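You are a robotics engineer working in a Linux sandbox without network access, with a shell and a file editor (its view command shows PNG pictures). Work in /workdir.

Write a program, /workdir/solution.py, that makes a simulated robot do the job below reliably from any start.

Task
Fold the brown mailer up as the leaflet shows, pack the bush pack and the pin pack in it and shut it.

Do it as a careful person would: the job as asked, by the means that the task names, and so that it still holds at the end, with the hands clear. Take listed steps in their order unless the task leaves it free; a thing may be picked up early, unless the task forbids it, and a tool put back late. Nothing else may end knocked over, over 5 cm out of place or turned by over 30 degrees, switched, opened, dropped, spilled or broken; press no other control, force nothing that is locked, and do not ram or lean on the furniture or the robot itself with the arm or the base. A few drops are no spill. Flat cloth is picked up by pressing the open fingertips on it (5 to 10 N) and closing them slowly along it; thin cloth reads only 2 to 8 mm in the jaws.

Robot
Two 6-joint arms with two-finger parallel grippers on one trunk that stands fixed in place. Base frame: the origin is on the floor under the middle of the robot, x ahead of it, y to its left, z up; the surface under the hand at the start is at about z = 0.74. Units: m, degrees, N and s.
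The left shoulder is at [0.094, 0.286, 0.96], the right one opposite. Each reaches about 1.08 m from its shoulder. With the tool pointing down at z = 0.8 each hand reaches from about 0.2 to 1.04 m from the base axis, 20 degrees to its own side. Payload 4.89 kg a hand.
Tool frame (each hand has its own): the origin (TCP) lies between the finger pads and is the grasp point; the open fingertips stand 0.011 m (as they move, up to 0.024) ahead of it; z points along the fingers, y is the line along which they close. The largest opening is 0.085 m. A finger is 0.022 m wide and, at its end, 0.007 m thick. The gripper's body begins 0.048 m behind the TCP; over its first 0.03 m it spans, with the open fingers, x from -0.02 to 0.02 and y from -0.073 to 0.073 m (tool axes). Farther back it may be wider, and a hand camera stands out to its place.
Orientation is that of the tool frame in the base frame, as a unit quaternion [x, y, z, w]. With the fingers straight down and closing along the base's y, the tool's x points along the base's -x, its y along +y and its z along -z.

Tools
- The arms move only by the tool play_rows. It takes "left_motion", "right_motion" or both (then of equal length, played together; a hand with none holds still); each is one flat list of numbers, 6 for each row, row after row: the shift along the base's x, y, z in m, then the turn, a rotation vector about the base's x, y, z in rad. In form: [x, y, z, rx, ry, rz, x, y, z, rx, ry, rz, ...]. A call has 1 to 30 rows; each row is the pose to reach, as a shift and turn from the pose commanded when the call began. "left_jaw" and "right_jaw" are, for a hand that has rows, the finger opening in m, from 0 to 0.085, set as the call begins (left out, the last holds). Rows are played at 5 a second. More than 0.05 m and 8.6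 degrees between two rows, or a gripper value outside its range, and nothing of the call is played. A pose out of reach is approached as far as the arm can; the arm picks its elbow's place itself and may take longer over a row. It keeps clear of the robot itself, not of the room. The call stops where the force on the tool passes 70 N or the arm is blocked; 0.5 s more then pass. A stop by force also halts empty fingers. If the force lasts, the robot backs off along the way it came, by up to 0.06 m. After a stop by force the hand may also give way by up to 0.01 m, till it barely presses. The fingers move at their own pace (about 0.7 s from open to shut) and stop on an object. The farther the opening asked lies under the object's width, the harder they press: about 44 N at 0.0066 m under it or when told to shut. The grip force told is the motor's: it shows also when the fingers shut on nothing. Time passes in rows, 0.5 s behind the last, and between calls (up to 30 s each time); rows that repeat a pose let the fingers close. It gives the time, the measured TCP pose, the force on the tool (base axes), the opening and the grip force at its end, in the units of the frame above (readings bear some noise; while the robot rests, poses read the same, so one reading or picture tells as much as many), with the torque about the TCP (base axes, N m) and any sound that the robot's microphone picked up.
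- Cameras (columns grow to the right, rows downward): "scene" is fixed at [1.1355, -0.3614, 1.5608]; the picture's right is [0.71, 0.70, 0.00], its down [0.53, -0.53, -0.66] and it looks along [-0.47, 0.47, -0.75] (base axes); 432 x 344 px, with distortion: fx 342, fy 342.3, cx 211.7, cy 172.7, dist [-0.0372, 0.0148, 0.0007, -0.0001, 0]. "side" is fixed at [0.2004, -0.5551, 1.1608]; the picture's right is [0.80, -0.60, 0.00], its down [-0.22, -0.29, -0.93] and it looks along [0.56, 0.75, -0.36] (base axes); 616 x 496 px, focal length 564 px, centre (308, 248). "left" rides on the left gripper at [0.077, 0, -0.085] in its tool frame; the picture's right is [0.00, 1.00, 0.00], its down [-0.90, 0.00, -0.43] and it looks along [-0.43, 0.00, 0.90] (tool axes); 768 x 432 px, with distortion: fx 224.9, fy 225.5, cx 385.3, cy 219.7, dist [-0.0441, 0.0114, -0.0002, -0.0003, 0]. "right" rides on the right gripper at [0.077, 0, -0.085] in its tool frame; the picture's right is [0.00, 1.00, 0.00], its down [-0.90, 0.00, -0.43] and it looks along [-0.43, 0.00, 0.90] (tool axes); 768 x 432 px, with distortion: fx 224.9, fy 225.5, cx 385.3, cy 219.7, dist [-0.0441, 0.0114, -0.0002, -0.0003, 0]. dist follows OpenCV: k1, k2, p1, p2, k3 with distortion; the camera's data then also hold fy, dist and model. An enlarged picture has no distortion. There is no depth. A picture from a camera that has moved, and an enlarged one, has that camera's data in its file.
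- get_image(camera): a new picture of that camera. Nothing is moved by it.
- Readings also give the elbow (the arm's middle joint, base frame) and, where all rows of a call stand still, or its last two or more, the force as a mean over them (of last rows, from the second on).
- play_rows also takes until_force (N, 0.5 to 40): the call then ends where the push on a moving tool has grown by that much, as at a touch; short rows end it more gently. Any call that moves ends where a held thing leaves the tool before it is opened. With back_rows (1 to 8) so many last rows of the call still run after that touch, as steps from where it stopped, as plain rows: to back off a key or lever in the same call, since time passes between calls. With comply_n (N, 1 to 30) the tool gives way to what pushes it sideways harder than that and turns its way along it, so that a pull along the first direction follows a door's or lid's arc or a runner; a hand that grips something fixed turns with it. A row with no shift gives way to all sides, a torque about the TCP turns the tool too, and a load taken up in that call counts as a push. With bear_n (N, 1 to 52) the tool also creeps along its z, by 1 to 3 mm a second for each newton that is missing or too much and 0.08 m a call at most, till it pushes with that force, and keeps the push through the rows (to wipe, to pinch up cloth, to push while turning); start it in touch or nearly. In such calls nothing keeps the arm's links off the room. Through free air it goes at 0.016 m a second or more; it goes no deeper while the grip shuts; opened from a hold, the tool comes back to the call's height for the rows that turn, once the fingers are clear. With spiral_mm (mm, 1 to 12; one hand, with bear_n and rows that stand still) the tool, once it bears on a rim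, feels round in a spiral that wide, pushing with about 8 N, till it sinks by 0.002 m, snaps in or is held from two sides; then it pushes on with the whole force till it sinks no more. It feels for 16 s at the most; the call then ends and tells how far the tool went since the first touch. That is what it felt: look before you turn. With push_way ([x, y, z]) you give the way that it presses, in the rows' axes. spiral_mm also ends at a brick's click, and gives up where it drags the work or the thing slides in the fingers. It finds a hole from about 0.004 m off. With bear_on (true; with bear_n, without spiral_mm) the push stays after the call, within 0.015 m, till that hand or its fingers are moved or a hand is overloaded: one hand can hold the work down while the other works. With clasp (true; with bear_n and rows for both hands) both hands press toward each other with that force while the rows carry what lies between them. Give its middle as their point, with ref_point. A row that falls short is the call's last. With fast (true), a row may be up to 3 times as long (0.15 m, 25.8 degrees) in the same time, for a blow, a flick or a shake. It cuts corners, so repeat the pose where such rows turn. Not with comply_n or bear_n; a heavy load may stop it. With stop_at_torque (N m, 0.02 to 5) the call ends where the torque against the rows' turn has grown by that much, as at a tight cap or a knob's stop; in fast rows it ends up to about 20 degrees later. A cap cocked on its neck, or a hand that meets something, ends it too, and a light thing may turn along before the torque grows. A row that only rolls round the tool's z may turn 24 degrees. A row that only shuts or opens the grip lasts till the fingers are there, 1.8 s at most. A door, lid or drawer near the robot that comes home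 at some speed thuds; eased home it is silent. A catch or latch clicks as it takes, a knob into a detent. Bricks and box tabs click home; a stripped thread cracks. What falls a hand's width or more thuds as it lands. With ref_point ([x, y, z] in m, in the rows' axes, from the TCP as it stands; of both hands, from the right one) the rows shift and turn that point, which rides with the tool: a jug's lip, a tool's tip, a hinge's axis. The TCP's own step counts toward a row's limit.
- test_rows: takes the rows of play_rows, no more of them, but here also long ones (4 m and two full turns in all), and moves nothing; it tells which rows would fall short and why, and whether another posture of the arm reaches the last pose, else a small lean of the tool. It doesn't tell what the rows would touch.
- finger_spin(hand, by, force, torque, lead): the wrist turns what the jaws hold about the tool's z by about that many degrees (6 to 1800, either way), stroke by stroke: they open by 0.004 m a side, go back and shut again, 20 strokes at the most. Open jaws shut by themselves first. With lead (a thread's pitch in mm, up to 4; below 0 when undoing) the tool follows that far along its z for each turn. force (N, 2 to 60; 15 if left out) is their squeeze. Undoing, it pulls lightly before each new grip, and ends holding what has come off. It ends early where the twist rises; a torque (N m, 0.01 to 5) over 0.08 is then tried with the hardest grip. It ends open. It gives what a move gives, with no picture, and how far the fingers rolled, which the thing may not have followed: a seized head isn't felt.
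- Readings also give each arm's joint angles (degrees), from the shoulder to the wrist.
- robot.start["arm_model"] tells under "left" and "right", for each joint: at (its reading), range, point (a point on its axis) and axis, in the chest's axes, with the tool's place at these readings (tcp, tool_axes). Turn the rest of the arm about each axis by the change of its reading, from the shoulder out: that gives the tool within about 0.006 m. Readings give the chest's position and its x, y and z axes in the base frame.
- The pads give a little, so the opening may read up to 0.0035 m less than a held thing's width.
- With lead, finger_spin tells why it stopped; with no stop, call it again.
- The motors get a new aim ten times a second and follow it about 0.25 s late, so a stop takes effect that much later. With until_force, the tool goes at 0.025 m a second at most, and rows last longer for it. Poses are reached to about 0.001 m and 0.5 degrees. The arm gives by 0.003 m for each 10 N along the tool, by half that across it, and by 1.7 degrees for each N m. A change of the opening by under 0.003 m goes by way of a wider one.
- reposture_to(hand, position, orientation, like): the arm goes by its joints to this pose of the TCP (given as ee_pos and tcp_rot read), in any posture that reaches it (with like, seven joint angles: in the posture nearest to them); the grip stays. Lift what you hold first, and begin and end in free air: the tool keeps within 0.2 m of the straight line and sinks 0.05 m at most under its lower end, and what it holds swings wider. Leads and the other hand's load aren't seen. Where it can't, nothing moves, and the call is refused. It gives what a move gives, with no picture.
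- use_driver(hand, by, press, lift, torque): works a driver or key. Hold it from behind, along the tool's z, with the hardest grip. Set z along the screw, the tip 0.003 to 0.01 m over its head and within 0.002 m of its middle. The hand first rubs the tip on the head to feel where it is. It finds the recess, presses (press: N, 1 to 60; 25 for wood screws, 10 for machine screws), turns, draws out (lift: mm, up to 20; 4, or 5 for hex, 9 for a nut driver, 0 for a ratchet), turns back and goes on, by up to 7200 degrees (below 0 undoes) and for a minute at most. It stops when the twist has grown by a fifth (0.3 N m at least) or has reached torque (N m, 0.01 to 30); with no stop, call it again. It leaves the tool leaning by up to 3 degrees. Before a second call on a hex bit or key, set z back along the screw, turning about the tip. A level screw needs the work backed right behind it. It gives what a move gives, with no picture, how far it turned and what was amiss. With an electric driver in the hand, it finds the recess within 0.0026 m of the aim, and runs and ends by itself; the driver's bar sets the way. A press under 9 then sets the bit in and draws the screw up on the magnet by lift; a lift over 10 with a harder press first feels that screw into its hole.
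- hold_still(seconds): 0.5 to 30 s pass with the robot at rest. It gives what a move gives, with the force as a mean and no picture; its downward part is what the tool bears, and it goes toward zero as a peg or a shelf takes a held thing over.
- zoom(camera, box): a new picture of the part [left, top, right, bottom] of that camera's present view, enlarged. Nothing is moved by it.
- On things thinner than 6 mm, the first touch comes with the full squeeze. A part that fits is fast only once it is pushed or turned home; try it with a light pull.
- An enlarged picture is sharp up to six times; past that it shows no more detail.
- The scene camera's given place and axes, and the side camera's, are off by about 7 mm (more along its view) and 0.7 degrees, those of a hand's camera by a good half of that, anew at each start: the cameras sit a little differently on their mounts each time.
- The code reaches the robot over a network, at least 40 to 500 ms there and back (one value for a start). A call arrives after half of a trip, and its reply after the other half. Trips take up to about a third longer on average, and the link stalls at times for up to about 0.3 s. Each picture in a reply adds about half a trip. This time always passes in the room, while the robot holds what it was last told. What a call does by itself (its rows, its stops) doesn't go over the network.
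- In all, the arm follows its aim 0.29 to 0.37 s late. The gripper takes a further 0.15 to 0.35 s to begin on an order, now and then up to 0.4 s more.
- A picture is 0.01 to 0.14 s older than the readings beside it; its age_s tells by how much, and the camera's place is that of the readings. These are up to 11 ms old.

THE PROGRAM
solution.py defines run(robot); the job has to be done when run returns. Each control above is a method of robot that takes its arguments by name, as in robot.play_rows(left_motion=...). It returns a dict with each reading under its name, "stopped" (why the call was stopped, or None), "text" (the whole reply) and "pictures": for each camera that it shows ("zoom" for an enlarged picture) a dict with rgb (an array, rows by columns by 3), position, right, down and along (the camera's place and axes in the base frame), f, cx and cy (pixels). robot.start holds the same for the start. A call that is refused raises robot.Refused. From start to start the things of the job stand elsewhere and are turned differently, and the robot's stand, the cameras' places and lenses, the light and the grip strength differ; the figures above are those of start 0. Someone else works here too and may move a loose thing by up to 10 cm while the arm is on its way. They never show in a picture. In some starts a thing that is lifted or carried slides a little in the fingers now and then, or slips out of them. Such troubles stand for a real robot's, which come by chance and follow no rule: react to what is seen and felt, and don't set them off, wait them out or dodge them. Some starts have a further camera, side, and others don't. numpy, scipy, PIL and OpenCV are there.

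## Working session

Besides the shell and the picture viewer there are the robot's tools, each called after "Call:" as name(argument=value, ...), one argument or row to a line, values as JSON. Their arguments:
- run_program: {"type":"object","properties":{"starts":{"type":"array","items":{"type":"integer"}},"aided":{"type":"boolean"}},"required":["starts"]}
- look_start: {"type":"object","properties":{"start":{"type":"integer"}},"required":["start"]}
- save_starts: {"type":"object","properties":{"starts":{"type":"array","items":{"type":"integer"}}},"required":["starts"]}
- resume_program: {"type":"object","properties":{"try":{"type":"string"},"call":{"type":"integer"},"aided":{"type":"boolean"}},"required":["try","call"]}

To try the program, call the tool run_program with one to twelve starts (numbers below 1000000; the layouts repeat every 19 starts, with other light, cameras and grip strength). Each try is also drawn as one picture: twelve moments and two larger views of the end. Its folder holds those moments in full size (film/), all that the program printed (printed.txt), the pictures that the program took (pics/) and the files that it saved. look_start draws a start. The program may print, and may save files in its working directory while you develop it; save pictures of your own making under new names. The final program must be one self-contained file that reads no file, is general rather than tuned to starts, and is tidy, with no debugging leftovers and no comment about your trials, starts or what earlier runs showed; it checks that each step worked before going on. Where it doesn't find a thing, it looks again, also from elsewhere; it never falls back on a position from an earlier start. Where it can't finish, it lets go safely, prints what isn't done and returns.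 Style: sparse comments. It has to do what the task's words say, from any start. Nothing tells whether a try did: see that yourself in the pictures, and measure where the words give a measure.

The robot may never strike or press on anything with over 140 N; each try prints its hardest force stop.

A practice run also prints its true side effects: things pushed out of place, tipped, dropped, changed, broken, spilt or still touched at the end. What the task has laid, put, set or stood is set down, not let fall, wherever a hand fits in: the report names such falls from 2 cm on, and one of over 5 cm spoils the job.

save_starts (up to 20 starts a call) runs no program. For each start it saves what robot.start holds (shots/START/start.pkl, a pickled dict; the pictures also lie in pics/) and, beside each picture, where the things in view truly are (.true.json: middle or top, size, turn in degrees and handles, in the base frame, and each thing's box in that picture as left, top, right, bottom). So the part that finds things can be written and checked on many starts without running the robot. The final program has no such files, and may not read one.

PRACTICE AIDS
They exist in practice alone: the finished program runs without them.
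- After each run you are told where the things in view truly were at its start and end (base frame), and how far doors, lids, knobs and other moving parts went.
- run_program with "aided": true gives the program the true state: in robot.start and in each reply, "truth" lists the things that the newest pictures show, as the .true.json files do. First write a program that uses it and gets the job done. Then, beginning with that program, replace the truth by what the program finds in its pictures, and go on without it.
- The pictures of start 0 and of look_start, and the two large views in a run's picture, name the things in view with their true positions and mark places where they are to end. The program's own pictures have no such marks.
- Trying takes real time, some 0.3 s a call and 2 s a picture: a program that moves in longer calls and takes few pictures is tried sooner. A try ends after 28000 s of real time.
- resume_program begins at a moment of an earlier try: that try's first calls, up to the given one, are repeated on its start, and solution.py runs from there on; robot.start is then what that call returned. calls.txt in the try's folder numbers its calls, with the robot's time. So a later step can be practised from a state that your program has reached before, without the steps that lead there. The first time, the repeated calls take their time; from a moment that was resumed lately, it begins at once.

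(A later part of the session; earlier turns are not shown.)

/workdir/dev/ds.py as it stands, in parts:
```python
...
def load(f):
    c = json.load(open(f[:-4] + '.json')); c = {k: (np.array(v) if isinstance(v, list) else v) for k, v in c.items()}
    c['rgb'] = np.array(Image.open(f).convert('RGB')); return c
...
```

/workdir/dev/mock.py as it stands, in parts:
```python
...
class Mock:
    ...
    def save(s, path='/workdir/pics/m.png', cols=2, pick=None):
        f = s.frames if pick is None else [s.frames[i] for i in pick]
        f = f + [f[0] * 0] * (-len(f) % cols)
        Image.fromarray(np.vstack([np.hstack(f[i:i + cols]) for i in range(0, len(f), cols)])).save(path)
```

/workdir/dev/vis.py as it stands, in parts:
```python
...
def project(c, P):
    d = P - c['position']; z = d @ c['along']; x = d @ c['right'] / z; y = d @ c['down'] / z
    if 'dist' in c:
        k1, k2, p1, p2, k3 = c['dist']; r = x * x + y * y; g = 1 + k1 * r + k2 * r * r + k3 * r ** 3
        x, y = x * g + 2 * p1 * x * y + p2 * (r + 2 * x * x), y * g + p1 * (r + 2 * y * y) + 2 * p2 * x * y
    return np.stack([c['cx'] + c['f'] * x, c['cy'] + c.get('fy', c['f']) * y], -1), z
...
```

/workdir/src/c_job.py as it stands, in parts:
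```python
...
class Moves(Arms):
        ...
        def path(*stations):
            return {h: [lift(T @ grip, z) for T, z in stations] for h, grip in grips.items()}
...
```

Call:
run_program(
  starts=[285,286,287,288,289,290,291,292,293,294],
)

```text
start 285: the program ran to its end; ended at 803 s after 352 calls; force stops 0; side effects: none; picture: runs/040_start285/film.png
truly, at the start (base frame, m): brown mailer middle [0.783, 0.286, 0.741], turned -179.0 degrees; bush pack middle [0.693, 0.479, 0.748], turned 139.0 degrees; brown mailer inside top [0.783, 0.282, 0.743], turned -179.0 degrees; pin pack middle [0.756, -0.219, 0.748], turned 145.0 degrees; brown mailer right lid wing middle [0.689, 0.124, 0.741], turned to 0.0 degrees (shut 90.0, open 0.0); brown mailer tuck flap middle [0.789, 0.051, 0.741], turned to -0.0 degrees (shut 90.0, open 0.0); brown mailer right front ear middle [0.674, 0.362, 0.741], turned to -0.0 degrees (shut 90.0, open 0.0); brown mailer right inner wall middle [0.602, 0.281, 0.741], turned to -0.0 degrees (shut 90.0, open 0.0); brown mailer right wall top middle [0.633, 0.282, 0.741], turned to -0.0 degrees (shut 90.0, open 0.0); brown mailer lid middle [0.787, 0.126, 0.741], turned to -0.0 degrees (shut 90.0, open 0.0); brown mailer right back ear middle [0.678, 0.204, 0.741], turned to 0.0 degrees (shut 90.0, open 0.0); brown mailer right outer wall middle [0.666, 0.283, 0.741], turned to -0.0 degrees (shut 90.0, open 0.0); brown mailer front wall middle [0.781, 0.366, 0.741], turned to 0.0 degrees (shut 90.0, open 0.0); brown mailer back wall middle [0.785, 0.205, 0.741], turned to -0.0 degrees (shut 90.0, open 0.0)
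truly, at the end (base frame, m): brown mailer middle [0.658, 0.082, 0.741], turned -89.0 degrees; bush pack middle [0.657, 0.081, 0.751], turned -179.0 degrees; brown mailer inside top [0.662, 0.082, 0.743], turned -89.0 degrees; pin pack middle [0.657, 0.079, 0.767], turned 91.0 degrees; brown mailer left wall top middle [0.657, 0.167, 0.8], turned to 86.8 degrees (shut 90.0, open 0.0); brown mailer left front ear middle [0.627, 0.166, 0.769], turned to 89.4 degrees (shut 90.0, open 0.0); brown mailer left outer wall middle [0.656, 0.17, 0.771], turned to 89.5 degrees (shut 90.0, open 0.0); brown mailer left inner wall middle [0.657, 0.163, 0.772], turned to 92.4 degrees (shut 90.0, open 0.0); brown mailer left lid wing middle [0.658, 0.158, 0.776], turned to 92.2 degrees (shut 90.0, open 0.0); brown mailer left back ear middle [0.685, 0.167, 0.769], turned to 89.5 degrees (shut 90.0, open 0.0); brown mailer lid middle [0.658, 0.082, 0.797], turned to 91.3 degrees (shut 90.0, open 0.0); brown mailer front wall middle [0.606, 0.081, 0.77], turned to 89.1 degrees (shut 90.0, open 0.0); brown mailer tuck flap middle [0.609, 0.081, 0.769], turned to 88.3 degrees (shut 90.0, open 0.0); brown mailer back wall middle [0.708, 0.082, 0.771], turned to 91.3 degrees (shut 90.0, open 0.0)
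truly, parts that move: brown mailer right lid wing turns from 90 (shut) to 0 (open) degrees: 0 at the start, 0 to 163.7 on the way, 94.1 at the end; brown mailer tuck flap turns from 90 (shut) to 0 (open) degrees: -0 at the start, -3.4 to 117.7 on the way, 88.3 at the end; brown mailer right front ear turns from 90 (shut) to 0 (open) degrees: -0 at the start, -34.3 to 154.3 on the way, 89.4 at the end; brown mailer right inner wall turns from 90 (shut) to 0 (open) degrees: -0 at the start, -0 to 106.9 on the way, 87.3 at the end; brown mailer right wall top turns from 90 (shut) to 0 (open) degrees: -0 at the start, -0.1 to 99.2 on the way, 92 at the end; brown mailer lid turns from 90 (shut) to 0 (open) degrees: -0 at the start, -40.6 to 91.3 on the way, 91.3 at the end; brown mailer right back ear turns from 90 (shut) to 0 (open) degrees: 0 at the start, -45.5 to 148.2 on the way, 89.5 at the end; brown mailer right outer wall turns from 90 (shut) to 0 (open) degrees: -0 at the start, -0 to 90.4 on the way, 89.5 at the end

start 286: the program ran to its end; ended at 771 s after 338 calls; force stops 0; side effects: none; picture: runs/040_start286/film.png
truly, at the start (base frame, m): brown mailer middle [0.737, 0.139, 0.741], turned -61.0 degrees; bush pack middle [0.821, 0.425, 0.748], turned -103.0 degrees; brown mailer inside top [0.74, 0.141, 0.743], turned -61.0 degrees; pin pack middle [0.69, -0.103, 0.748], turned 148.0 degrees; brown mailer left inner wall middle [0.65, 0.299, 0.741], turned to -0.0 degrees (shut 90.0, open 0.0); brown mailer left wall top middle [0.665, 0.271, 0.741], turned to -0.0 degrees (shut 90.0, open 0.0); brown mailer right front ear middle [0.719, 0.007, 0.741], turned to -0.0 degrees (shut 90.0, open 0.0); brown mailer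 left outer wall middle [0.681, 0.243, 0.741], turned to -0.0 degrees (shut 90.0, open 0.0); brown mailer left front ear middle [0.616, 0.196, 0.741], turned to -0.0 degrees (shut 90.0, open 0.0); brown mailer right inner wall middle [0.824, -0.02, 0.741], turned to -0.0 degrees (shut 90.0, open 0.0); brown mailer right wall top middle [0.809, 0.008, 0.741], turned to -0.0 degrees (shut 90.0, open 0.0); brown mailer left back ear middle [0.755, 0.272, 0.741], turned to 0.0 degrees (shut 90.0, open 0.0); brown mailer right outer wall middle [0.793, 0.036, 0.741], turned to -0.0 degrees (shut 90.0, open 0.0); brown mailer front wall middle [0.666, 0.101, 0.741], turned to 0.0 degrees (shut 90.0, open 0.0); brown mailer left lid wing middle [0.83, 0.302, 0.741], turned to 0.0 degrees (shut 90.0, open 0.0); brown mailer back wall middle [0.808, 0.178, 0.741], turned to -0.0 degrees (shut 90.0, open 0.0)
truly, at the end (base frame, m): brown mailer middle [0.66, 0.082, 0.741], turned -89.0 degrees; bush pack middle [0.665, 0.082, 0.751], turned -179.0 degrees; brown mailer inside top [0.664, 0.082, 0.743], turned -89.0 degrees; pin pack middle [0.663, 0.084, 0.767], turned 91.0 degrees; brown mailer left wall top middle [0.659, 0.167, 0.799], turned to 92.7 degrees (shut 90.0, open 0.0); brown mailer left front ear middle [0.629, 0.166, 0.769], turned to 89.4 degrees (shut 90.0, open 0.0); brown mailer left outer wall middle [0.659, 0.17, 0.771], turned to 89.5 degrees (shut 90.0, open 0.0); brown mailer left inner wall middle [0.659, 0.163, 0.771], turned to 86.6 degrees (shut 90.0, open 0.0); brown mailer left lid wing middle [0.66, 0.158, 0.776], turned to 93.1 degrees (shut 90.0, open 0.0); brown mailer left back ear middle [0.687, 0.167, 0.769], turned to 89.5 degrees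 (shut 90.0, open 0.0); brown mailer lid middle [0.661, 0.082, 0.797], turned to 91.2 degrees (shut 90.0, open 0.0); brown mailer front wall middle [0.608, 0.081, 0.77], turned to 89.1 degrees (shut 90.0, open 0.0); brown mailer tuck flap middle [0.611, 0.081, 0.77], turned to 88.4 degrees (shut 90.0, open 0.0); brown mailer back wall middle [0.711, 0.083, 0.771], turned to 91.3 degrees (shut 90.0, open 0.0)
truly, parts that move: brown mailer left inner wall turns from 90 (shut) to 0 (open) degrees: -0 at the start, -0 to 109.2 on the way, 86.6 at the end; brown mailer left wall top turns from 90 (shut) to 0 (open) degrees: -0 at the start, -0 to 99.4 on the way, 92.7 at the end; brown mailer right front ear turns from 90 (shut) to 0 (open) degrees: -0 at the start, -47.6 to 156.5 on the way, 89.4 at the end; brown mailer left outer wall turns from 90 (shut) to 0 (open) degrees: -0 at the start, -1.4 to 90.4 on the way, 89.5 at the end; brown mailer left front ear turns from 90 (shut) to 0 (open) degrees: -0 at the start, -47.6 to 155.3 on the way, 89.4 at the end; brown mailer right inner wall turns from 90 (shut) to 0 (open) degrees: -0 at the start, -0 to 107.9 on the way, 88 at the end; brown mailer right wall top turns from 90 (shut) to 0 (open) degrees: -0 at the start, -0 to 99.4 on the way, 91.3 at the end; brown mailer left back ear turns from 90 (shut) to 0 (open) degrees: 0 at the start, -51.3 to 153.4 on the way, 89.5 at the end

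start 287: the program ran to its end; ended at 891 s after 337 calls; force stops 0; side effects: none; picture: runs/040_start287/film.png
truly, at the start (base frame, m): brown mailer middle [0.786, 0.031, 0.741], turned -118.0 degrees; bush pack middle [0.66, 0.268, 0.748], turned -89.0 degrees; brown mailer inside top [0.789, 0.029, 0.743], turned -118.0 degrees; pin pack middle [0.802, -0.314, 0.748], turned -54.0 degrees; brown mailer right inner wall middle [0.7, -0.129, 0.741], turned to -0.0 degrees (shut 90.0, open 0.0); brown mailer right wall top middle [0.715, -0.101, 0.741], turned to -0.0 degrees (shut 90.0, open 0.0); brown mailer left front ear middle [0.767, 0.163, 0.741], turned to -0.0 degrees (shut 90.0, open 0.0); brown mailer right outer wall middle [0.73, -0.073, 0.741], turned to -0.0 degrees (shut 90.0, open 0.0); brown mailer front wall middle [0.715, 0.069, 0.741], turned to 0.0 degrees (shut 90.0, open 0.0); brown mailer right front ear middle [0.665, -0.027, 0.741], turned to -0.0 degrees (shut 90.0, open 0.0); brown mailer right back ear middle [0.805, -0.101, 0.741], turned to 0.0 degrees (shut 90.0, open 0.0); brown mailer left outer wall middle [0.841, 0.134, 0.741], turned to -0.0 degrees (shut 90.0, open 0.0); brown mailer left wall top middle [0.856, 0.163, 0.741], turned to -0.0 degrees (shut 90.0, open 0.0); brown mailer left inner wall middle [0.871, 0.191, 0.741], turned to -0.0 degrees (shut 90.0, open 0.0); brown mailer right lid wing middle [0.88, -0.131, 0.741], turned to 0.0 degrees (shut 90.0, open 0.0); brown mailer left back ear middle [0.906, 0.088, 0.741], turned to 0.0 degrees (shut 90.0, open 0.0)
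truly, at the end (base frame, m): brown mailer middle [0.709, 0.081, 0.741], turned -90.0 degrees; bush pack middle [0.709, 0.082, 0.751], turned -179.0 degrees; brown mailer inside top [0.713, 0.081, 0.743], turned -90.0 degrees; pin pack middle [0.71, 0.081, 0.767], turned -90.0 degrees; brown mailer left wall top middle [0.709, 0.167, 0.799], turned to 92.0 degrees (shut 90.0, open 0.0); brown mailer left front ear middle [0.68, 0.166, 0.769], turned to 89.4 degrees (shut 90.0, open 0.0); brown mailer left outer wall middle [0.709, 0.17, 0.771], turned to 89.5 degrees (shut 90.0, open 0.0); brown mailer left inner wall middle [0.709, 0.163, 0.771], turned to 87.3 degrees (shut 90.0, open 0.0); brown mailer left lid wing middle [0.71, 0.156, 0.776], turned to 96.3 degrees (shut 90.0, open 0.0); brown mailer left back ear middle [0.738, 0.167, 0.769], turned to 89.5 degrees (shut 90.0, open 0.0); brown mailer front wall middle [0.658, 0.081, 0.77], turned to 89.2 degrees (shut 90.0, open 0.0); brown mailer lid middle [0.71, 0.081, 0.797], turned to 91.5 degrees (shut 90.0, open 0.0); brown mailer tuck flap middle [0.661, 0.081, 0.769], turned to 88.1 degrees (shut 90.0, open 0.0)
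truly, parts that move: brown mailer right inner wall turns from 90 (shut) to 0 (open) degrees: -0 at the start, -0 to 110 on the way, 87.6 at the end; brown mailer right wall top turns from 90 (shut) to 0 (open) degrees: -0 at the start, -0.1 to 99.2 on the way, 91.7 at the end; brown mailer left front ear turns from 90 (shut) to 0 (open) degrees: -0 at the start, -38.2 to 157.6 on the way, 89.4 at the end; brown mailer right outer wall turns from 90 (shut) to 0 (open) degrees: -0 at the start, -0 to 90.4 on the way, 89.5 at the end; brown mailer front wall turns from 90 (shut) to 0 (open) degrees: 0 at the start, 0 to 151.1 on the way, 89.2 at the end; brown mailer right front ear turns from 90 (shut) to 0 (open) degrees: -0 at the start, -38.2 to 156.3 on the way, 89.4 at the end; brown mailer right back ear turns from 90 (shut) to 0 (open) degrees: 0 at the start, -49.2 to 154.2 on the way, 89.5 at the end; brown mailer left outer wall turns from 90 (shut) to 0 (open) degrees: -0 at the start, -1.6 to 90.4 on the way, 89.5 at the end

start 288: the program ran to its end; ended at 759 s after 324 calls; force stops 0; side effects: none; picture: runs/040_start288/film.png
truly, at the start (base frame, m): brown mailer middle [0.713, 0.04, 0.741], turned -105.0 degrees; bush pack middle [0.731, 0.39, 0.748], turned -113.0 degrees; brown mailer inside top [0.716, 0.039, 0.743], turned -105.0 degrees; pin pack middle [0.693, -0.322, 0.748], turned -40.0 degrees; brown mailer right inner wall middle [0.667, -0.135, 0.741], turned to -0.0 degrees (shut 90.0, open 0.0); brown mailer right wall top middle [0.675, -0.105, 0.741], turned to -0.0 degrees (shut 90.0, open 0.0); brown mailer left front ear middle [0.663, 0.164, 0.741], turned to -0.0 degrees (shut 90.0, open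 0.0); brown mailer right front ear middle [0.609, -0.044, 0.741], turned to -0.0 degrees (shut 90.0, open 0.0); brown mailer right outer wall middle [0.683, -0.074, 0.741], turned to -0.0 degrees (shut 90.0, open 0.0); brown mailer front wall middle [0.635, 0.06, 0.741], turned to 0.0 degrees (shut 90.0, open 0.0); brown mailer right back ear middle [0.762, -0.084, 0.741], turned to 0.0 degrees (shut 90.0, open 0.0); brown mailer left outer wall middle [0.742, 0.154, 0.741], turned to -0.0 degrees (shut 90.0, open 0.0); brown mailer left wall top middle [0.751, 0.185, 0.741], turned to -0.0 degrees (shut 90.0, open 0.0); brown mailer left inner wall middle [0.759, 0.215, 0.741], turned to -0.0 degrees (shut 90.0, open 0.0); brown mailer right lid wing middle [0.842, -0.096, 0.741], turned to 0.0 degrees (shut 90.0, open 0.0); brown mailer left back ear middle [0.816, 0.124, 0.741], turned to 0.0 degrees (shut 90.0, open 0.0)
truly, at the end (base frame, m): brown mailer middle [0.707, 0.079, 0.741], turned -89.0 degrees; bush pack middle [0.714, 0.079, 0.751], turned -179.0 degrees; brown mailer inside top [0.711, 0.079, 0.743], turned -89.0 degrees; pin pack middle [0.709, 0.078, 0.767], turned -89.0 degrees; brown mailer left wall top middle [0.707, 0.164, 0.799], turned to 92.8 degrees (shut 90.0, open 0.0); brown mailer left front ear middle [0.678, 0.164, 0.769], turned to 89.4 degrees (shut 90.0, open 0.0); brown mailer left outer wall middle [0.707, 0.168, 0.771], turned to 89.5 degrees (shut 90.0, open 0.0); brown mailer left inner wall middle [0.707, 0.161, 0.771], turned to 86.4 degrees (shut 90.0, open 0.0); brown mailer left lid wing middle [0.708, 0.154, 0.776], turned to 96.8 degrees (shut 90.0, open 0.0); brown mailer left back ear middle [0.735, 0.165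, 0.769], turned to 89.4 degrees (shut 90.0, open 0.0); brown mailer front wall middle [0.656, 0.079, 0.77], turned to 89.8 degrees (shut 90.0, open 0.0); brown mailer lid middle [0.708, 0.079, 0.797], turned to 92.0 degrees (shut 90.0, open 0.0); brown mailer tuck flap middle [0.659, 0.079, 0.769], turned to 87.5 degrees (shut 90.0, open 0.0)
truly, parts that move: brown mailer right inner wall turns from 90 (shut) to 0 (open) degrees: -0 at the start, -0 to 108 on the way, 88.4 at the end; brown mailer right wall top turns from 90 (shut) to 0 (open) degrees: -0 at the start, -0.1 to 99.2 on the way, 90.9 at the end; brown mailer left front ear turns from 90 (shut) to 0 (open) degrees: -0 at the start, -44.3 to 154.3 on the way, 89.4 at the end; brown mailer right front ear turns from 90 (shut) to 0 (open) degrees: -0 at the start, -44.3 to 155.2 on the way, 89.4 at the end; brown mailer right outer wall turns from 90 (shut) to 0 (open) degrees: -0 at the start, -0 to 90.4 on the way, 89.5 at the end; brown mailer front wall turns from 90 (shut) to 0 (open) degrees: 0 at the start, 0 to 152.7 on the way, 89.8 at the end; brown mailer right back ear turns from 90 (shut) to 0 (open) degrees: 0 at the start, -62 to 153 on the way, 89.4 at the end; brown mailer left outer wall turns from 90 (shut) to 0 (open) degrees: -0 at the start, -2 to 90.4 on the way, 89.5 at the end

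start 289: the program ran to its end; ended at 710 s after 315 calls; force stops 0; side effects: none; picture: runs/040_start289/film.png
truly, at the start (base frame, m): brown mailer middle [0.786, -0.015, 0.741], turned -120.0 degrees; bush pack middle [0.905, 0.365, 0.748], turned 12.0 degrees; brown mailer inside top [0.789, -0.017, 0.743], turned -120.0 degrees; pin pack middle [0.718, -0.376, 0.748], turned -38.0 degrees; brown mailer right inner wall middle [0.696, -0.172, 0.741], turned to -0.0 degrees (shut 90.0, open 0.0); brown mailer right wall top middle [0.712, -0.145, 0.741], turned to -0.0 degrees (shut 90.0, open 0.0); brown mailer right outer wall middle [0.728, -0.117, 0.741], turned to -0.0 degrees (shut 90.0, open 0.0); brown mailer right back ear middle [0.801, -0.147, 0.741], turned to 0.0 degrees (shut 90.0, open 0.0); brown mailer right front ear middle [0.664, -0.069, 0.741], turned to -0.0 degrees (shut 90.0, open 0.0); brown mailer left front ear middle [0.77, 0.118, 0.741], turned to -0.0 degrees (shut 90.0, open 0.0); brown mailer right lid wing middle [0.876, -0.179, 0.741], turned to 0.0 degrees (shut 90.0, open 0.0); brown mailer left inner wall middle [0.875, 0.143, 0.741], turned to -0.0 degrees (shut 90.0, open 0.0); brown mailer left wall top middle [0.86, 0.116, 0.741], turned to -0.0 degrees (shut 90.0, open 0.0); brown mailer back wall middle [0.856, -0.055, 0.741], turned to -0.0 degrees (shut 90.0, open 0.0); brown mailer left outer wall middle [0.844, 0.087, 0.741], turned to -0.0 degrees (shut 90.0, open 0.0); brown mailer front wall middle [0.716, 0.025, 0.741], turned to 0.0 degrees (shut 90.0, open 0.0)
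truly, at the end (base frame, m): brown mailer middle [0.756, 0.082, 0.741], turned -91.0 degrees; bush pack middle [0.759, 0.083, 0.751], turned -1.0 degrees; brown mailer inside top [0.76, 0.082, 0.743], turned -91.0 degrees; pin pack middle [0.757, 0.082, 0.767], turned -90.0 degrees; brown mailer left wall top middle [0.757, 0.167, 0.799], turned to 92.5 degrees (shut 90.0, open 0.0); brown mailer left front ear middle [0.728, 0.167, 0.769], turned to 89.4 degrees (shut 90.0, open 0.0); brown mailer left outer wall middle [0.757, 0.17, 0.771], turned to 89.5 degrees (shut 90.0, open 0.0); brown mailer left inner wall middle [0.757, 0.163, 0.771], turned to 86.8 degrees (shut 90.0, open 0.0); brown mailer left lid wing middle [0.759, 0.158, 0.776], turned to 91.5 degrees (shut 90.0, open 0.0); brown mailer left back ear middle [0.786, 0.167, 0.769], turned to 89.4 degrees (shut 90.0, open 0.0); brown mailer front wall middle [0.705, 0.082, 0.77], turned to 90.0 degrees (shut 90.0, open 0.0); brown mailer tuck flap middle [0.708, 0.082, 0.769], turned to 87.3 degrees (shut 90.0, open 0.0); brown mailer lid middle [0.757, 0.082, 0.797], turned to 92.2 degrees (shut 90.0, open 0.0)
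truly, parts that move: brown mailer right inner wall turns from 90 (shut) to 0 (open) degrees: -0 at the start, -0 to 109 on the way, 87.3 at the end; brown mailer right wall top turns from 90 (shut) to 0 (open) degrees: -0 at the start, -0.1 to 99.1 on the way, 92 at the end; brown mailer right outer wall turns from 90 (shut) to 0 (open) degrees: -0 at the start, -0 to 90.4 on the way, 89.5 at the end; brown mailer right back ear turns from 90 (shut) to 0 (open) degrees: 0 at the start, -45.8 to 152.1 on the way, 89.4 at the end; brown mailer right front ear turns from 90 (shut) to 0 (open) degrees: -0 at the start, -33.6 to 158 on the way, 89.4 at the end; brown mailer left front ear turns from 90 (shut) to 0 (open) degrees: -0 at the start, -33.6 to 158.6 on the way, 89.4 at the end; brown mailer right lid wing turns from 90 (shut) to 0 (open) degrees: 0 at the start, 0 to 160.8 on the way, 91.1 at the end; brown mailer left inner wall turns from 90 (shut) to 0 (open) degrees: -0 at the start, -0 to 108.3 on the way, 86.8 at the end

start 290: the program ran to its end; ended at 791 s after 351 calls; force stops 0; side effects: none; picture: runs/040_start290/film.png
truly, at the start (base frame, m): brown mailer middle [0.735, 0.006, 0.741], turned 39.0 degrees; bush pack middle [0.863, 0.277, 0.748], turned 70.0 degrees; brown mailer inside top [0.732, 0.01, 0.743], turned 39.0 degrees; pin pack middle [0.708, -0.258, 0.748], turned -117.0 degrees; brown mailer left inner wall middle [0.593, -0.107, 0.741], turned to -0.0 degrees (shut 90.0, open 0.0); brown mailer left front ear middle [0.7, -0.122, 0.741], turned to -0.0 degrees (shut 90.0, open 0.0); brown mailer left wall top middle [0.618, -0.087, 0.741], turned to -0.0 degrees (shut 90.0, open 0.0);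 brown mailer tuck flap middle [0.589, 0.19, 0.741], turned to -0.0 degrees (shut 90.0, open 0.0); brown mailer left outer wall middle [0.643, -0.067, 0.741], turned to -0.0 degrees (shut 90.0, open 0.0); brown mailer right lid wing middle [0.712, 0.193, 0.741], turned to 0.0 degrees (shut 90.0, open 0.0); brown mailer lid middle [0.635, 0.131, 0.741], turned to -0.0 degrees (shut 90.0, open 0.0); brown mailer left lid wing middle [0.559, 0.07, 0.741], turned to 0.0 degrees (shut 90.0, open 0.0); brown mailer back wall middle [0.685, 0.07, 0.741], turned to -0.0 degrees (shut 90.0, open 0.0); brown mailer right back ear middle [0.77, 0.135, 0.741], turned to 0.0 degrees (shut 90.0, open 0.0); brown mailer left back ear middle [0.602, 0.001, 0.741], turned to 0.0 degrees (shut 90.0, open 0.0); brown mailer front wall middle [0.785, -0.056, 0.741], turned to 0.0 degrees (shut 90.0, open 0.0)
truly, at the end (base frame, m): brown mailer middle [0.662, 0.078, 0.741], turned -89.0 degrees; bush pack middle [0.666, 0.079, 0.751], turned 1.0 degrees; brown mailer inside top [0.666, 0.078, 0.743], turned -89.0 degrees; pin pack middle [0.664, 0.078, 0.767], turned -88.0 degrees; brown mailer left wall top middle [0.661, 0.164, 0.799], turned to 92.6 degrees (shut 90.0, open 0.0); brown mailer left front ear middle [0.631, 0.163, 0.769], turned to 89.4 degrees (shut 90.0, open 0.0); brown mailer left outer wall middle [0.661, 0.167, 0.771], turned to 89.5 degrees (shut 90.0, open 0.0); brown mailer left inner wall middle [0.661, 0.16, 0.771], turned to 86.7 degrees (shut 90.0, open 0.0); brown mailer left lid wing middle [0.662, 0.155, 0.776], turned to 92.2 degrees (shut 90.0, open 0.0); brown mailer left back ear middle [0.689, 0.164, 0.769], turned to 89.5 degrees (shut 90.0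, open 0.0); brown mailer lid middle [0.663, 0.078, 0.797], turned to 91.3 degrees (shut 90.0, open 0.0); brown mailer front wall middle [0.61, 0.077, 0.77], turned to 89.1 degrees (shut 90.0, open 0.0); brown mailer tuck flap middle [0.613, 0.077, 0.769], turned to 88.2 degrees (shut 90.0, open 0.0); brown mailer back wall middle [0.713, 0.079, 0.771], turned to 91.3 degrees (shut 90.0, open 0.0)
truly, parts that move: brown mailer left inner wall turns from 90 (shut) to 0 (open) degrees: -0 at the start, -0 to 109.3 on the way, 86.7 at the end; brown mailer left front ear turns from 90 (shut) to 0 (open) degrees: -0 at the start, -54.5 to 155.5 on the way, 89.4 at the end; brown mailer left wall top turns from 90 (shut) to 0 (open) degrees: -0 at the start, -0 to 99.3 on the way, 92.6 at the end; brown mailer tuck flap turns from 90 (shut) to 0 (open) degrees: -0 at the start, -3.6 to 120.4 on the way, 88.2 at the end; brown mailer left outer wall turns from 90 (shut) to 0 (open) degrees: -0 at the start, -1.2 to 90.4 on the way, 89.5 at the end; brown mailer right lid wing turns from 90 (shut) to 0 (open) degrees: 0 at the start, 0 to 159.4 on the way, 91.7 at the end; brown mailer lid turns from 90 (shut) to 0 (open) degrees: -0 at the start, -52.3 to 91.3 on the way, 91.3 at the end; brown mailer left lid wing turns from 90 (shut) to 0 (open) degrees: 0 at the start, 0 to 159.6 on the way, 92.2 at the end

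start 291: the program ran to its end; ended at 826 s after 351 calls; force stops 0; side effects: none; picture: runs/040_start291/film.png
truly, at the start (base frame, m): brown mailer middle [0.71, 0.037, 0.741], turned 128.0 degrees; bush pack middle [0.682, 0.317, 0.748], turned -108.0 degrees; brown mailer inside top [0.706, 0.034, 0.743], turned 128.0 degrees; pin pack middle [0.822, -0.2, 0.748], turned 179.0 degrees; brown mailer left lid wing middle [0.644, -0.139, 0.741], turned to 0.0 degrees (shut 90.0, open 0.0); brown mailer left back ear middle [0.713, -0.097, 0.741], turned to 0.0 degrees (shut 90.0, open 0.0); brown mailer lid middle [0.584, -0.062, 0.741], turned to -0.0 degrees (shut 90.0, open 0.0); brown mailer tuck flap middle [0.525, -0.108, 0.741], turned to -0.0 degrees (shut 90.0, open 0.0); brown mailer left inner wall middle [0.821, -0.106, 0.741], turned to -0.0 degrees (shut 90.0, open 0.0); brown mailer left wall top middle [0.802, -0.081, 0.741], turned to -0.0 degrees (shut 90.0, open 0.0); brown mailer left outer wall middle [0.782, -0.056, 0.741], turned to -0.0 degrees (shut 90.0, open 0.0); brown mailer back wall middle [0.646, -0.013, 0.741], turned to -0.0 degrees (shut 90.0, open 0.0); brown mailer right inner wall middle [0.598, 0.18, 0.741], turned to 0.0 degrees (shut 90.0, open 0.0); brown mailer right wall top middle [0.617, 0.155, 0.741], turned to -0.0 degrees (shut 90.0, open 0.0); brown mailer right outer wall middle [0.637, 0.129, 0.741], turned to -0.0 degrees (shut 90.0, open 0.0); brown mailer right back ear middle [0.581, 0.073, 0.741], turned to 0.0 degrees (shut 90.0, open 0.0)
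truly, at the end (base frame, m): brown mailer middle [0.656, 0.082, 0.741], turned -88.0 degrees; bush pack middle [0.661, 0.082, 0.751], turned -178.0 degrees; brown mailer inside top [0.66, 0.082, 0.743], turned -88.0 degrees; pin pack middle [0.656, 0.081, 0.767], turned 91.0 degrees; brown mailer left wall top middle [0.653, 0.167, 0.8], turned to 89.6 degrees (shut 90.0, open 0.0); brown mailer left front ear middle [0.624, 0.166, 0.769], turned to 89.4 degrees (shut 90.0, open 0.0); brown mailer left outer wall middle [0.653, 0.17, 0.771], turned to 89.5 degrees (shut 90.0, open 0.0); brown mailer left inner wall middle [0.654, 0.163, 0.771], turned to 89.7 degrees (shut 90.0, open 0.0); brown mailer left lid wing middle [0.655, 0.157, 0.776], turned to 93.1 degrees (shut 90.0, open 0.0); brown mailer left back ear middle [0.682, 0.167, 0.769], turned to 89.4 degrees (shut 90.0, open 0.0); brown mailer lid middle [0.657, 0.082, 0.797], turned to 91.9 degrees (shut 90.0, open 0.0); brown mailer front wall middle [0.604, 0.08, 0.77], turned to 89.8 degrees (shut 90.0, open 0.0); brown mailer tuck flap middle [0.607, 0.08, 0.769], turned to 87.6 degrees (shut 90.0, open 0.0); brown mailer back wall middle [0.707, 0.083, 0.771], turned to 90.7 degrees (shut 90.0, open 0.0)
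truly, parts that move: brown mailer left lid wing turns from 90 (shut) to 0 (open) degrees: 0 at the start, 0 to 161.1 on the way, 93.1 at the end; brown mailer left back ear turns from 90 (shut) to 0 (open) degrees: 0 at the start, -50.4 to 152.9 on the way, 89.4 at the end; brown mailer lid turns from 90 (shut) to 0 (open) degrees: -0 at the start, -40.5 to 91.9 on the way, 91.9 at the end; brown mailer tuck flap turns from 90 (shut) to 0 (open) degrees: -0 at the start, -4.2 to 117.2 on the way, 87.6 at the end; brown mailer left inner wall turns from 90 (shut) to 0 (open) degrees: -0 at the start, -0 to 109.3 on the way, 89.7 at the end; brown mailer left wall top turns from 90 (shut) to 0 (open) degrees: -0 at the start, -0.1 to 99.3 on the way, 89.6 at the end; brown mailer left outer wall turns from 90 (shut) to 0 (open) degrees: -0 at the start, -1.6 to 90.4 on the way, 89.5 at the end; brown mailer back wall turns from 90 (shut) to 0 (open) degrees: -0 at the start, -0 to 154 on the way, 90.7 at the end

start 292: the program ran to its end; ended at 812 s after 324 calls; force stops 0; side effects: none; picture: runs/040_start292/film.png
truly, at the start (base frame, m): brown mailer middle [0.767, 0.016, 0.741], turned -83.0 degrees; bush pack middle [0.794, 0.414, 0.748], turned -69.0 degrees; brown mailer inside top [0.771, 0.017, 0.743], turned -83.0 degrees; pin pack middle [0.796, -0.234, 0.748], turned 164.0 degrees; brown mailer left inner wall middle [0.743, 0.196, 0.741], turned to -0.0 degrees (shut 90.0, open 0.0); brown mailer left wall top middle [0.747, 0.165, 0.741], turned to -0.0 degrees (shut 90.0, open 0.0); brown mailer left front ear middle [0.674, 0.113, 0.741], turned to -0.0 degrees (shut 90.0, open 0.0); brown mailer right front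 ear middle [0.702, -0.1, 0.741], turned to -0.0 degrees (shut 90.0, open 0.0); brown mailer left outer wall middle [0.751, 0.133, 0.741], turned to -0.0 degrees (shut 90.0, open 0.0); brown mailer right inner wall middle [0.79, -0.163, 0.741], turned to -0.0 degrees (shut 90.0, open 0.0); brown mailer right wall top middle [0.786, -0.132, 0.741], turned to -0.0 degrees (shut 90.0, open 0.0); brown mailer right outer wall middle [0.782, -0.1, 0.741], turned to -0.0 degrees (shut 90.0, open 0.0); brown mailer left back ear middle [0.831, 0.133, 0.741], turned to 0.0 degrees (shut 90.0, open 0.0); brown mailer front wall middle [0.687, 0.006, 0.741], turned to 0.0 degrees (shut 90.0, open 0.0); brown mailer right back ear middle [0.859, -0.08, 0.741], turned to 0.0 degrees (shut 90.0, open 0.0); brown mailer left lid wing middle [0.912, 0.135, 0.741], turned to 0.0 degrees (shut 90.0, open 0.0)
truly, at the end (base frame, m): brown mailer middle [0.757, 0.08, 0.741], turned -91.0 degrees; bush pack middle [0.76, 0.079, 0.751], turned 0.0 degrees; brown mailer inside top [0.761, 0.08, 0.743], turned -91.0 degrees; pin pack middle [0.759, 0.079, 0.767], turned 89.0 degrees; brown mailer left wall top middle [0.758, 0.166, 0.799], turned to 93.3 degrees (shut 90.0, open 0.0); brown mailer left front ear middle [0.729, 0.166, 0.769], turned to 89.4 degrees (shut 90.0, open 0.0); brown mailer left outer wall middle [0.758, 0.169, 0.771], turned to 89.5 degrees (shut 90.0, open 0.0); brown mailer left inner wall middle [0.758, 0.162, 0.771], turned to 86.0 degrees (shut 90.0, open 0.0); brown mailer left lid wing middle [0.759, 0.156, 0.777], turned to 93.2 degrees (shut 90.0, open 0.0); brown mailer left back ear middle [0.786, 0.165, 0.769], turned to 89.4 degrees (shut 90.0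, open 0.0); brown mailer front wall middle [0.705, 0.081, 0.77], turned to 89.8 degrees (shut 90.0, open 0.0); brown mailer tuck flap middle [0.708, 0.081, 0.771], turned to 88.3 degrees (shut 90.0, open 0.0); brown mailer lid middle [0.758, 0.08, 0.798], turned to 91.2 degrees (shut 90.0, open 0.0)
truly, parts that move: brown mailer left inner wall turns from 90 (shut) to 0 (open) degrees: -0 at the start, -0 to 109 on the way, 86 at the end; brown mailer left wall top turns from 90 (shut) to 0 (open) degrees: -0 at the start, -0 to 99.3 on the way, 93.3 at the end; brown mailer left front ear turns from 90 (shut) to 0 (open) degrees: -0 at the start, -37.2 to 157.2 on the way, 89.4 at the end; brown mailer right front ear turns from 90 (shut) to 0 (open) degrees: -0 at the start, -37.2 to 155.9 on the way, 89.4 at the end; brown mailer left outer wall turns from 90 (shut) to 0 (open) degrees: -0 at the start, -1.6 to 90.4 on the way, 89.5 at the end; brown mailer right inner wall turns from 90 (shut) to 0 (open) degrees: -0 at the start, -0 to 107 on the way, 87.7 at the end; brown mailer right wall top turns from 90 (shut) to 0 (open) degrees: -0 at the start, -0.1 to 99.2 on the way, 91.6 at the end; brown mailer right outer wall turns from 90 (shut) to 0 (open) degrees: -0 at the start, -0 to 90.4 on the way, 89.5 at the end

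start 293: the program ran to its end; ended at 781 s after 332 calls; force stops 0; side effects: none; picture: runs/040_start293/film.png
truly, at the start (base frame, m): brown mailer middle [0.758, 0.027, 0.741], turned -96.0 degrees; bush pack middle [0.817, 0.412, 0.748], turned -3.0 degrees; brown mailer inside top [0.762, 0.026, 0.743], turned -96.0 degrees; pin pack middle [0.767, -0.313, 0.748], turned -168.0 degrees; brown mailer left inner wall middle [0.776, 0.207, 0.741], turned to -0.0 degrees (shut 90.0, open 0.0); brown mailer left wall top middle [0.773, 0.176, 0.741], turned to -0.0 degrees (shut 90.0, open 0.0); brown mailer left front ear middle [0.69, 0.142, 0.741], turned to -0.0 degrees (shut 90.0, open 0.0); brown mailer left outer wall middle [0.77, 0.143, 0.741], turned to -0.0 degrees (shut 90.0, open 0.0); brown mailer left back ear middle [0.848, 0.125, 0.741], turned to 0.0 degrees (shut 90.0, open 0.0); brown mailer front wall middle [0.678, 0.035, 0.741], turned to 0.0 degrees (shut 90.0, open 0.0); brown mailer left lid wing middle [0.927, 0.108, 0.741], turned to 0.0 degrees (shut 90.0, open 0.0); brown mailer back wall middle [0.838, 0.018, 0.741], turned to -0.0 degrees (shut 90.0, open 0.0); brown mailer right front ear middle [0.668, -0.072, 0.741], turned to -0.0 degrees (shut 90.0, open 0.0); brown mailer right inner wall middle [0.739, -0.154, 0.741], turned to -0.0 degrees (shut 90.0, open 0.0); brown mailer right wall top middle [0.743, -0.122, 0.741], turned to -0.0 degrees (shut 90.0, open 0.0); brown mailer right outer wall middle [0.746, -0.09, 0.741], turned to -0.0 degrees (shut 90.0, open 0.0)
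truly, at the end (base frame, m): brown mailer middle [0.761, 0.079, 0.741], turned -90.0 degrees; bush pack middle [0.764, 0.078, 0.751], turned 0.0 degrees; brown mailer inside top [0.765, 0.079, 0.743], turned -90.0 degrees; pin pack middle [0.763, 0.079, 0.767], turned -90.0 degrees; brown mailer left wall top middle [0.761, 0.165, 0.799], turned to 92.4 degrees (shut 90.0, open 0.0); brown mailer left front ear middle [0.732, 0.164, 0.769], turned to 89.4 degrees (shut 90.0, open 0.0); brown mailer left outer wall middle [0.761, 0.168, 0.771], turned to 89.5 degrees (shut 90.0, open 0.0); brown mailer left inner wall middle [0.761, 0.161, 0.771], turned to 86.9 degrees (shut 90.0, open 0.0); brown mailer left lid wing middle [0.762, 0.155, 0.776], turned to 93.0 degrees (shut 90.0, open 0.0); brown mailer left back ear middle [0.79, 0.164, 0.769], turned to 89.5 degrees (shut 90.0, open 0.0); brown mailer front wall middle [0.709, 0.079, 0.77], turned to 89.4 degrees (shut 90.0, open 0.0); brown mailer tuck flap middle [0.712, 0.079, 0.769], turned to 87.9 degrees (shut 90.0, open 0.0); brown mailer lid middle [0.762, 0.079, 0.797], turned to 91.7 degrees (shut 90.0, open 0.0)
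truly, parts that move: brown mailer left inner wall turns from 90 (shut) to 0 (open) degrees: -0 at the start, -0 to 108.7 on the way, 86.9 at the end; brown mailer left wall top turns from 90 (shut) to 0 (open) degrees: -0 at the start, -0 to 99.4 on the way, 92.4 at the end; brown mailer left front ear turns from 90 (shut) to 0 (open) degrees: -0 at the start, -30.1 to 155.9 on the way, 89.4 at the end; brown mailer left outer wall turns from 90 (shut) to 0 (open) degrees: -0 at the start, -1.6 to 90.4 on the way, 89.5 at the end; brown mailer left back ear turns from 90 (shut) to 0 (open) degrees: 0 at the start, -51.1 to 151.5 on the way, 89.5 at the end; brown mailer front wall turns from 90 (shut) to 0 (open) degrees: 0 at the start, 0 to 149.2 on the way, 89.4 at the end; brown mailer left lid wing turns from 90 (shut) to 0 (open) degrees: 0 at the start, 0 to 161 on the way, 93 at the end; brown mailer back wall turns from 90 (shut) to 0 (open) degrees: -0 at the start, -0 to 154.2 on the way, 91 at the end

start 294: the program ran to its end; ended at 796 s after 310 calls; force stops 0; side effects: none; picture: runs/040_start294/film.png
truly, at the start (base frame, m): brown mailer middle [0.802, 0.097, 0.741], turned -5.0 degrees; bush pack middle [0.652, 0.462, 0.748], turned 94.0 degrees; brown mailer inside top [0.802, 0.101, 0.743], turned -5.0 degrees; pin pack middle [0.692, -0.061, 0.748], turned 148.0 degrees; brown mailer left front ear middle [0.687, 0.028, 0.741], turned to -0.0 degrees (shut 90.0, open 0.0); brown mailer left lid wing middle [0.719, 0.265, 0.741], turned to 0.0 degrees (shut 90.0, open 0.0); brown mailer left inner wall middle [0.621, 0.114, 0.741], turned to -0.0 degrees (shut 90.0, open 0.0); brown mailer left back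 ear middle [0.702, 0.185, 0.741], turned to 0.0 degrees (shut 90.0, open 0.0); brown mailer left wall top middle [0.652, 0.111, 0.741], turned to -0.0 degrees (shut 90.0, open 0.0); brown mailer left outer wall middle [0.685, 0.108, 0.741], turned to -0.0 degrees (shut 90.0, open 0.0); brown mailer front wall middle [0.794, 0.017, 0.741], turned to 0.0 degrees (shut 90.0, open 0.0); brown mailer tuck flap middle [0.824, 0.33, 0.741], turned to -0.0 degrees (shut 90.0, open 0.0); brown mailer lid middle [0.817, 0.256, 0.741], turned to -0.0 degrees (shut 90.0, open 0.0)
truly, at the end (base frame, m): brown mailer middle [0.659, 0.081, 0.741], turned -87.0 degrees; bush pack middle [0.664, 0.081, 0.751], turned -177.0 degrees; brown mailer inside top [0.663, 0.081, 0.743], turned -87.0 degrees; pin pack middle [0.661, 0.082, 0.767], turned 93.0 degrees; brown mailer left wall top middle [0.655, 0.166, 0.799], turned to 93.6 degrees (shut 90.0, open 0.0); brown mailer left front ear middle [0.626, 0.165, 0.769], turned to 89.4 degrees (shut 90.0, open 0.0); brown mailer left outer wall middle [0.655, 0.17, 0.771], turned to 89.5 degrees (shut 90.0, open 0.0); brown mailer left inner wall middle [0.656, 0.162, 0.771], turned to 85.7 degrees (shut 90.0, open 0.0); brown mailer left lid wing middle [0.658, 0.157, 0.776], turned to 92.1 degrees (shut 90.0, open 0.0); brown mailer left back ear middle [0.684, 0.167, 0.769], turned to 89.4 degrees (shut 90.0, open 0.0); brown mailer lid middle [0.66, 0.081, 0.797], turned to 92.1 degrees (shut 90.0, open 0.0); brown mailer front wall middle [0.608, 0.079, 0.77], turned to 90.0 degrees (shut 90.0, open 0.0); brown mailer tuck flap middle [0.611, 0.079, 0.769], turned to 87.3 degrees (shut 90.0, open 0.0); brown mailer back wall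 middle [0.71, 0.083, 0.771], turned to 90.5 degrees (shut 90.0, open 0.0)
truly, parts that move: brown mailer left front ear turns from 90 (shut) to 0 (open) degrees: -0 at the start, -45.9 to 156.5 on the way, 89.4 at the end; brown mailer left lid wing turns from 90 (shut) to 0 (open) degrees: 0 at the start, 0 to 159 on the way, 92.1 at the end; brown mailer left inner wall turns from 90 (shut) to 0 (open) degrees: -0 at the start, -0 to 109.8 on the way, 85.7 at the end; brown mailer left back ear turns from 90 (shut) to 0 (open) degrees: 0 at the start, -50.5 to 152.4 on the way, 89.4 at the end; brown mailer left wall top turns from 90 (shut) to 0 (open) degrees: -0 at the start, -0 to 99.3 on the way, 93.6 at the end; brown mailer left outer wall turns from 90 (shut) to 0 (open) degrees: -0 at the start, -1.5 to 90.4 on the way, 89.5 at the end; brown mailer front wall turns from 90 (shut) to 0 (open) degrees: 0 at the start, 0 to 153.1 on the way, 90 at the end; brown mailer tuck flap turns from 90 (shut) to 0 (open) degrees: -0 at the start, -4.4 to 120.2 on the way, 87.3 at the end
```

```bash
cd /workdir; for s in 285 286 287 288 289 290 291 292 293 294; do echo "== $s: $(cat runs/040_start$s/printed.txt | head -5)"; done; ls runs/040_start285 runs/040_start285/film; head -20 runs/040_start285/calls.txt | cut -c1-220; cat dev/vis.py
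```

```text
== 285: 
== 286: 
== 287: 
== 288: 
== 289: 
== 290: 
== 291: 
== 292: 
== 293: 
== 294: 
runs/040_start285:
calls.txt
film
film.png
pics
printed.txt
solution.py

runs/040_start285/film:
00_0s.png
01_28s.png
02_65s.png
03_92s.png
04_123s.png
05_183s.png
06_231s.png
07_335s.png
08_422s.png
09_527s.png
10_727s.png
11_803s.png
1 2.6 s play_rows
2 2.7 s get_image
3 3.1 s get_image
4 8.0 s play_rows
5 11.0 s play_rows
6 11.1 s get_image
7 14.1 s play_rows
8 14.2 s get_image
9 17.9 s play_rows
10 18.0 s get_image
11 21.0 s play_rows
12 24.5 s play_rows
13 24.6 s get_image
14 27.7 s play_rows
15 27.8 s get_image
16 31.4 s play_rows
17 31.6 s get_image
18 35.6 s play_rows
19 38.3 s play_rows
20 41.0 s play_rows
import numpy as np, json, cv2, glob, sys
from PIL import Image
def load(f):
    c = json.load(open(f[:-4] + '.json')); c = {k: (np.array(v) if isinstance(v, list) else v) for k, v in c.items()}
    c['rgb'] = np.array(Image.open(f).convert('RGB')); return c
def project(c, P):
    d = P - c['position']; z = d @ c['along']; x = d @ c['right'] / z; y = d @ c['down'] / z
    if 'dist' in c:
        k1, k2, p1, p2, k3 = c['dist']; r = x * x + y * y; g = 1 + k1 * r + k2 * r * r + k3 * r ** 3
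        x, y = x * g + 2 * p1 * x * y + p2 * (r + 2 * x * x), y * g + p1 * (r + 2 * y * y) + 2 * p2 * x * y
    return np.stack([c['cx'] + c['f'] * x, c['cy'] + c.get('fy', c['f']) * y], -1), z
def ortho(c, M, xr, yr, res, z=0.003):
    X, Y = np.meshgrid(np.arange(xr[0], xr[1], res), np.arange(yr[1], yr[0], -res))
    P = np.stack([X, Y, np.full_like(X, z)], -1) @ M[:3, :3].T + M[:3, 3]
    uv, d = project(c, P); uv = uv.astype(np.float32) - 0.5
    H, W = c['rgb'].shape[:2]
    ok = (d > 0) & (uv[..., 0] > 0) & (uv[..., 0] < W - 1) & (uv[..., 1] > 0) & (uv[..., 1] < H - 1)
    return cv2.remap(c['rgb'], uv[..., 0], uv[..., 1], cv2.INTER_LINEAR), ok
def sheet(fs, out, cols=3, size=None, label=True):
    ims = [Image.open(f).convert('RGB') for f in fs]
    w, h = size or (max(i.width for i in ims), max(i.height for i in ims))
    W = Image.new('RGB', (w * cols, h * ((len(ims) + cols - 1) // cols)))
    for i, (im, f) in enumerate(zip(ims, fs)):
        im.thumbnail((w, h)); a = np.array(im)
        if label: cv2.putText(a, f.split('/')[-1][:-4], (4, 14), cv2.FONT_HERSHEY_SIMPLEX, 0.5, (255, 255, 0), 1)
        W.paste(Image.fromarray(a), (w * (i % cols), h * (i // cols)))
    W.save(out)
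if __name__ == '__main__':
    cols = int(sys.argv[1]); w = int(sys.argv[2]); fs = sys.argv[3:]
    im = Image.open(fs[0]); sheet(fs, '/workdir/pics/s.png', cols, (w, int(w * im.height / im.width)))
```

View /workdir/runs/040_start287/film.png

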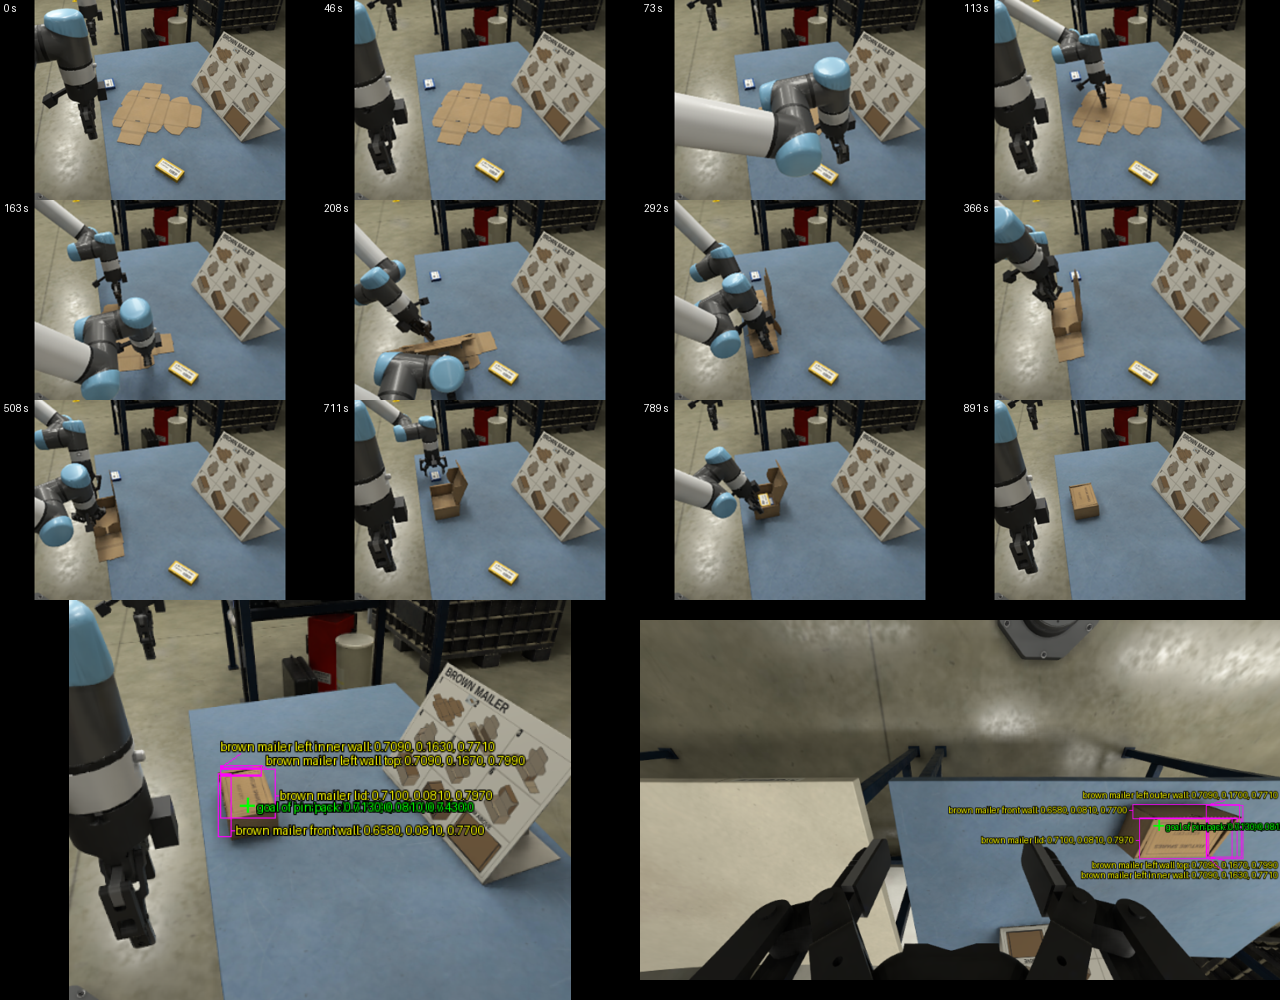

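```bash
cd /workdir; python3 - <<'E'
import glob, numpy as np, cv2, sys
from PIL import Image
sys.path.insert(0,'dev'); import vis
ends={285:(.658,.082),286:(.66,.082),287:(.709,.081),288:(.707,.079),289:(.756,.082),290:(.662,.078),291:(.656,.082),292:(.757,.08),293:(.761,.079),294:(.659,.081)}
tiles=[]
for s,(x,y) in ends.items():
    for h in ('left','right'):
        f=sorted(glob.glob(f'runs/040_start{s}/pics/*_{h}.png'))[-1]; c=vis.load(f)
        uv,_=vis.project(c,np.array([x,y,.775])); u,v=uv.astype(int)
        a=np.pad(c['rgb'],((80,80),(80,80),(0,0)))[v+20:v+140,u+5:u+155]
        a=cv2.resize(a,(300,240),interpolation=cv2.INTER_CUBIC); cv2.putText(a,f'{s} {h}',(4,14),0,.5,(255,255,0),1); tiles.append(a)
Image.fromarray(np.vstack([np.hstack(tiles[i:i+4]) for i in range(0,20,4)])).save('pics/ends040.png')
E
ls pics | grep -i leaf
```

```text
leaf.png
```

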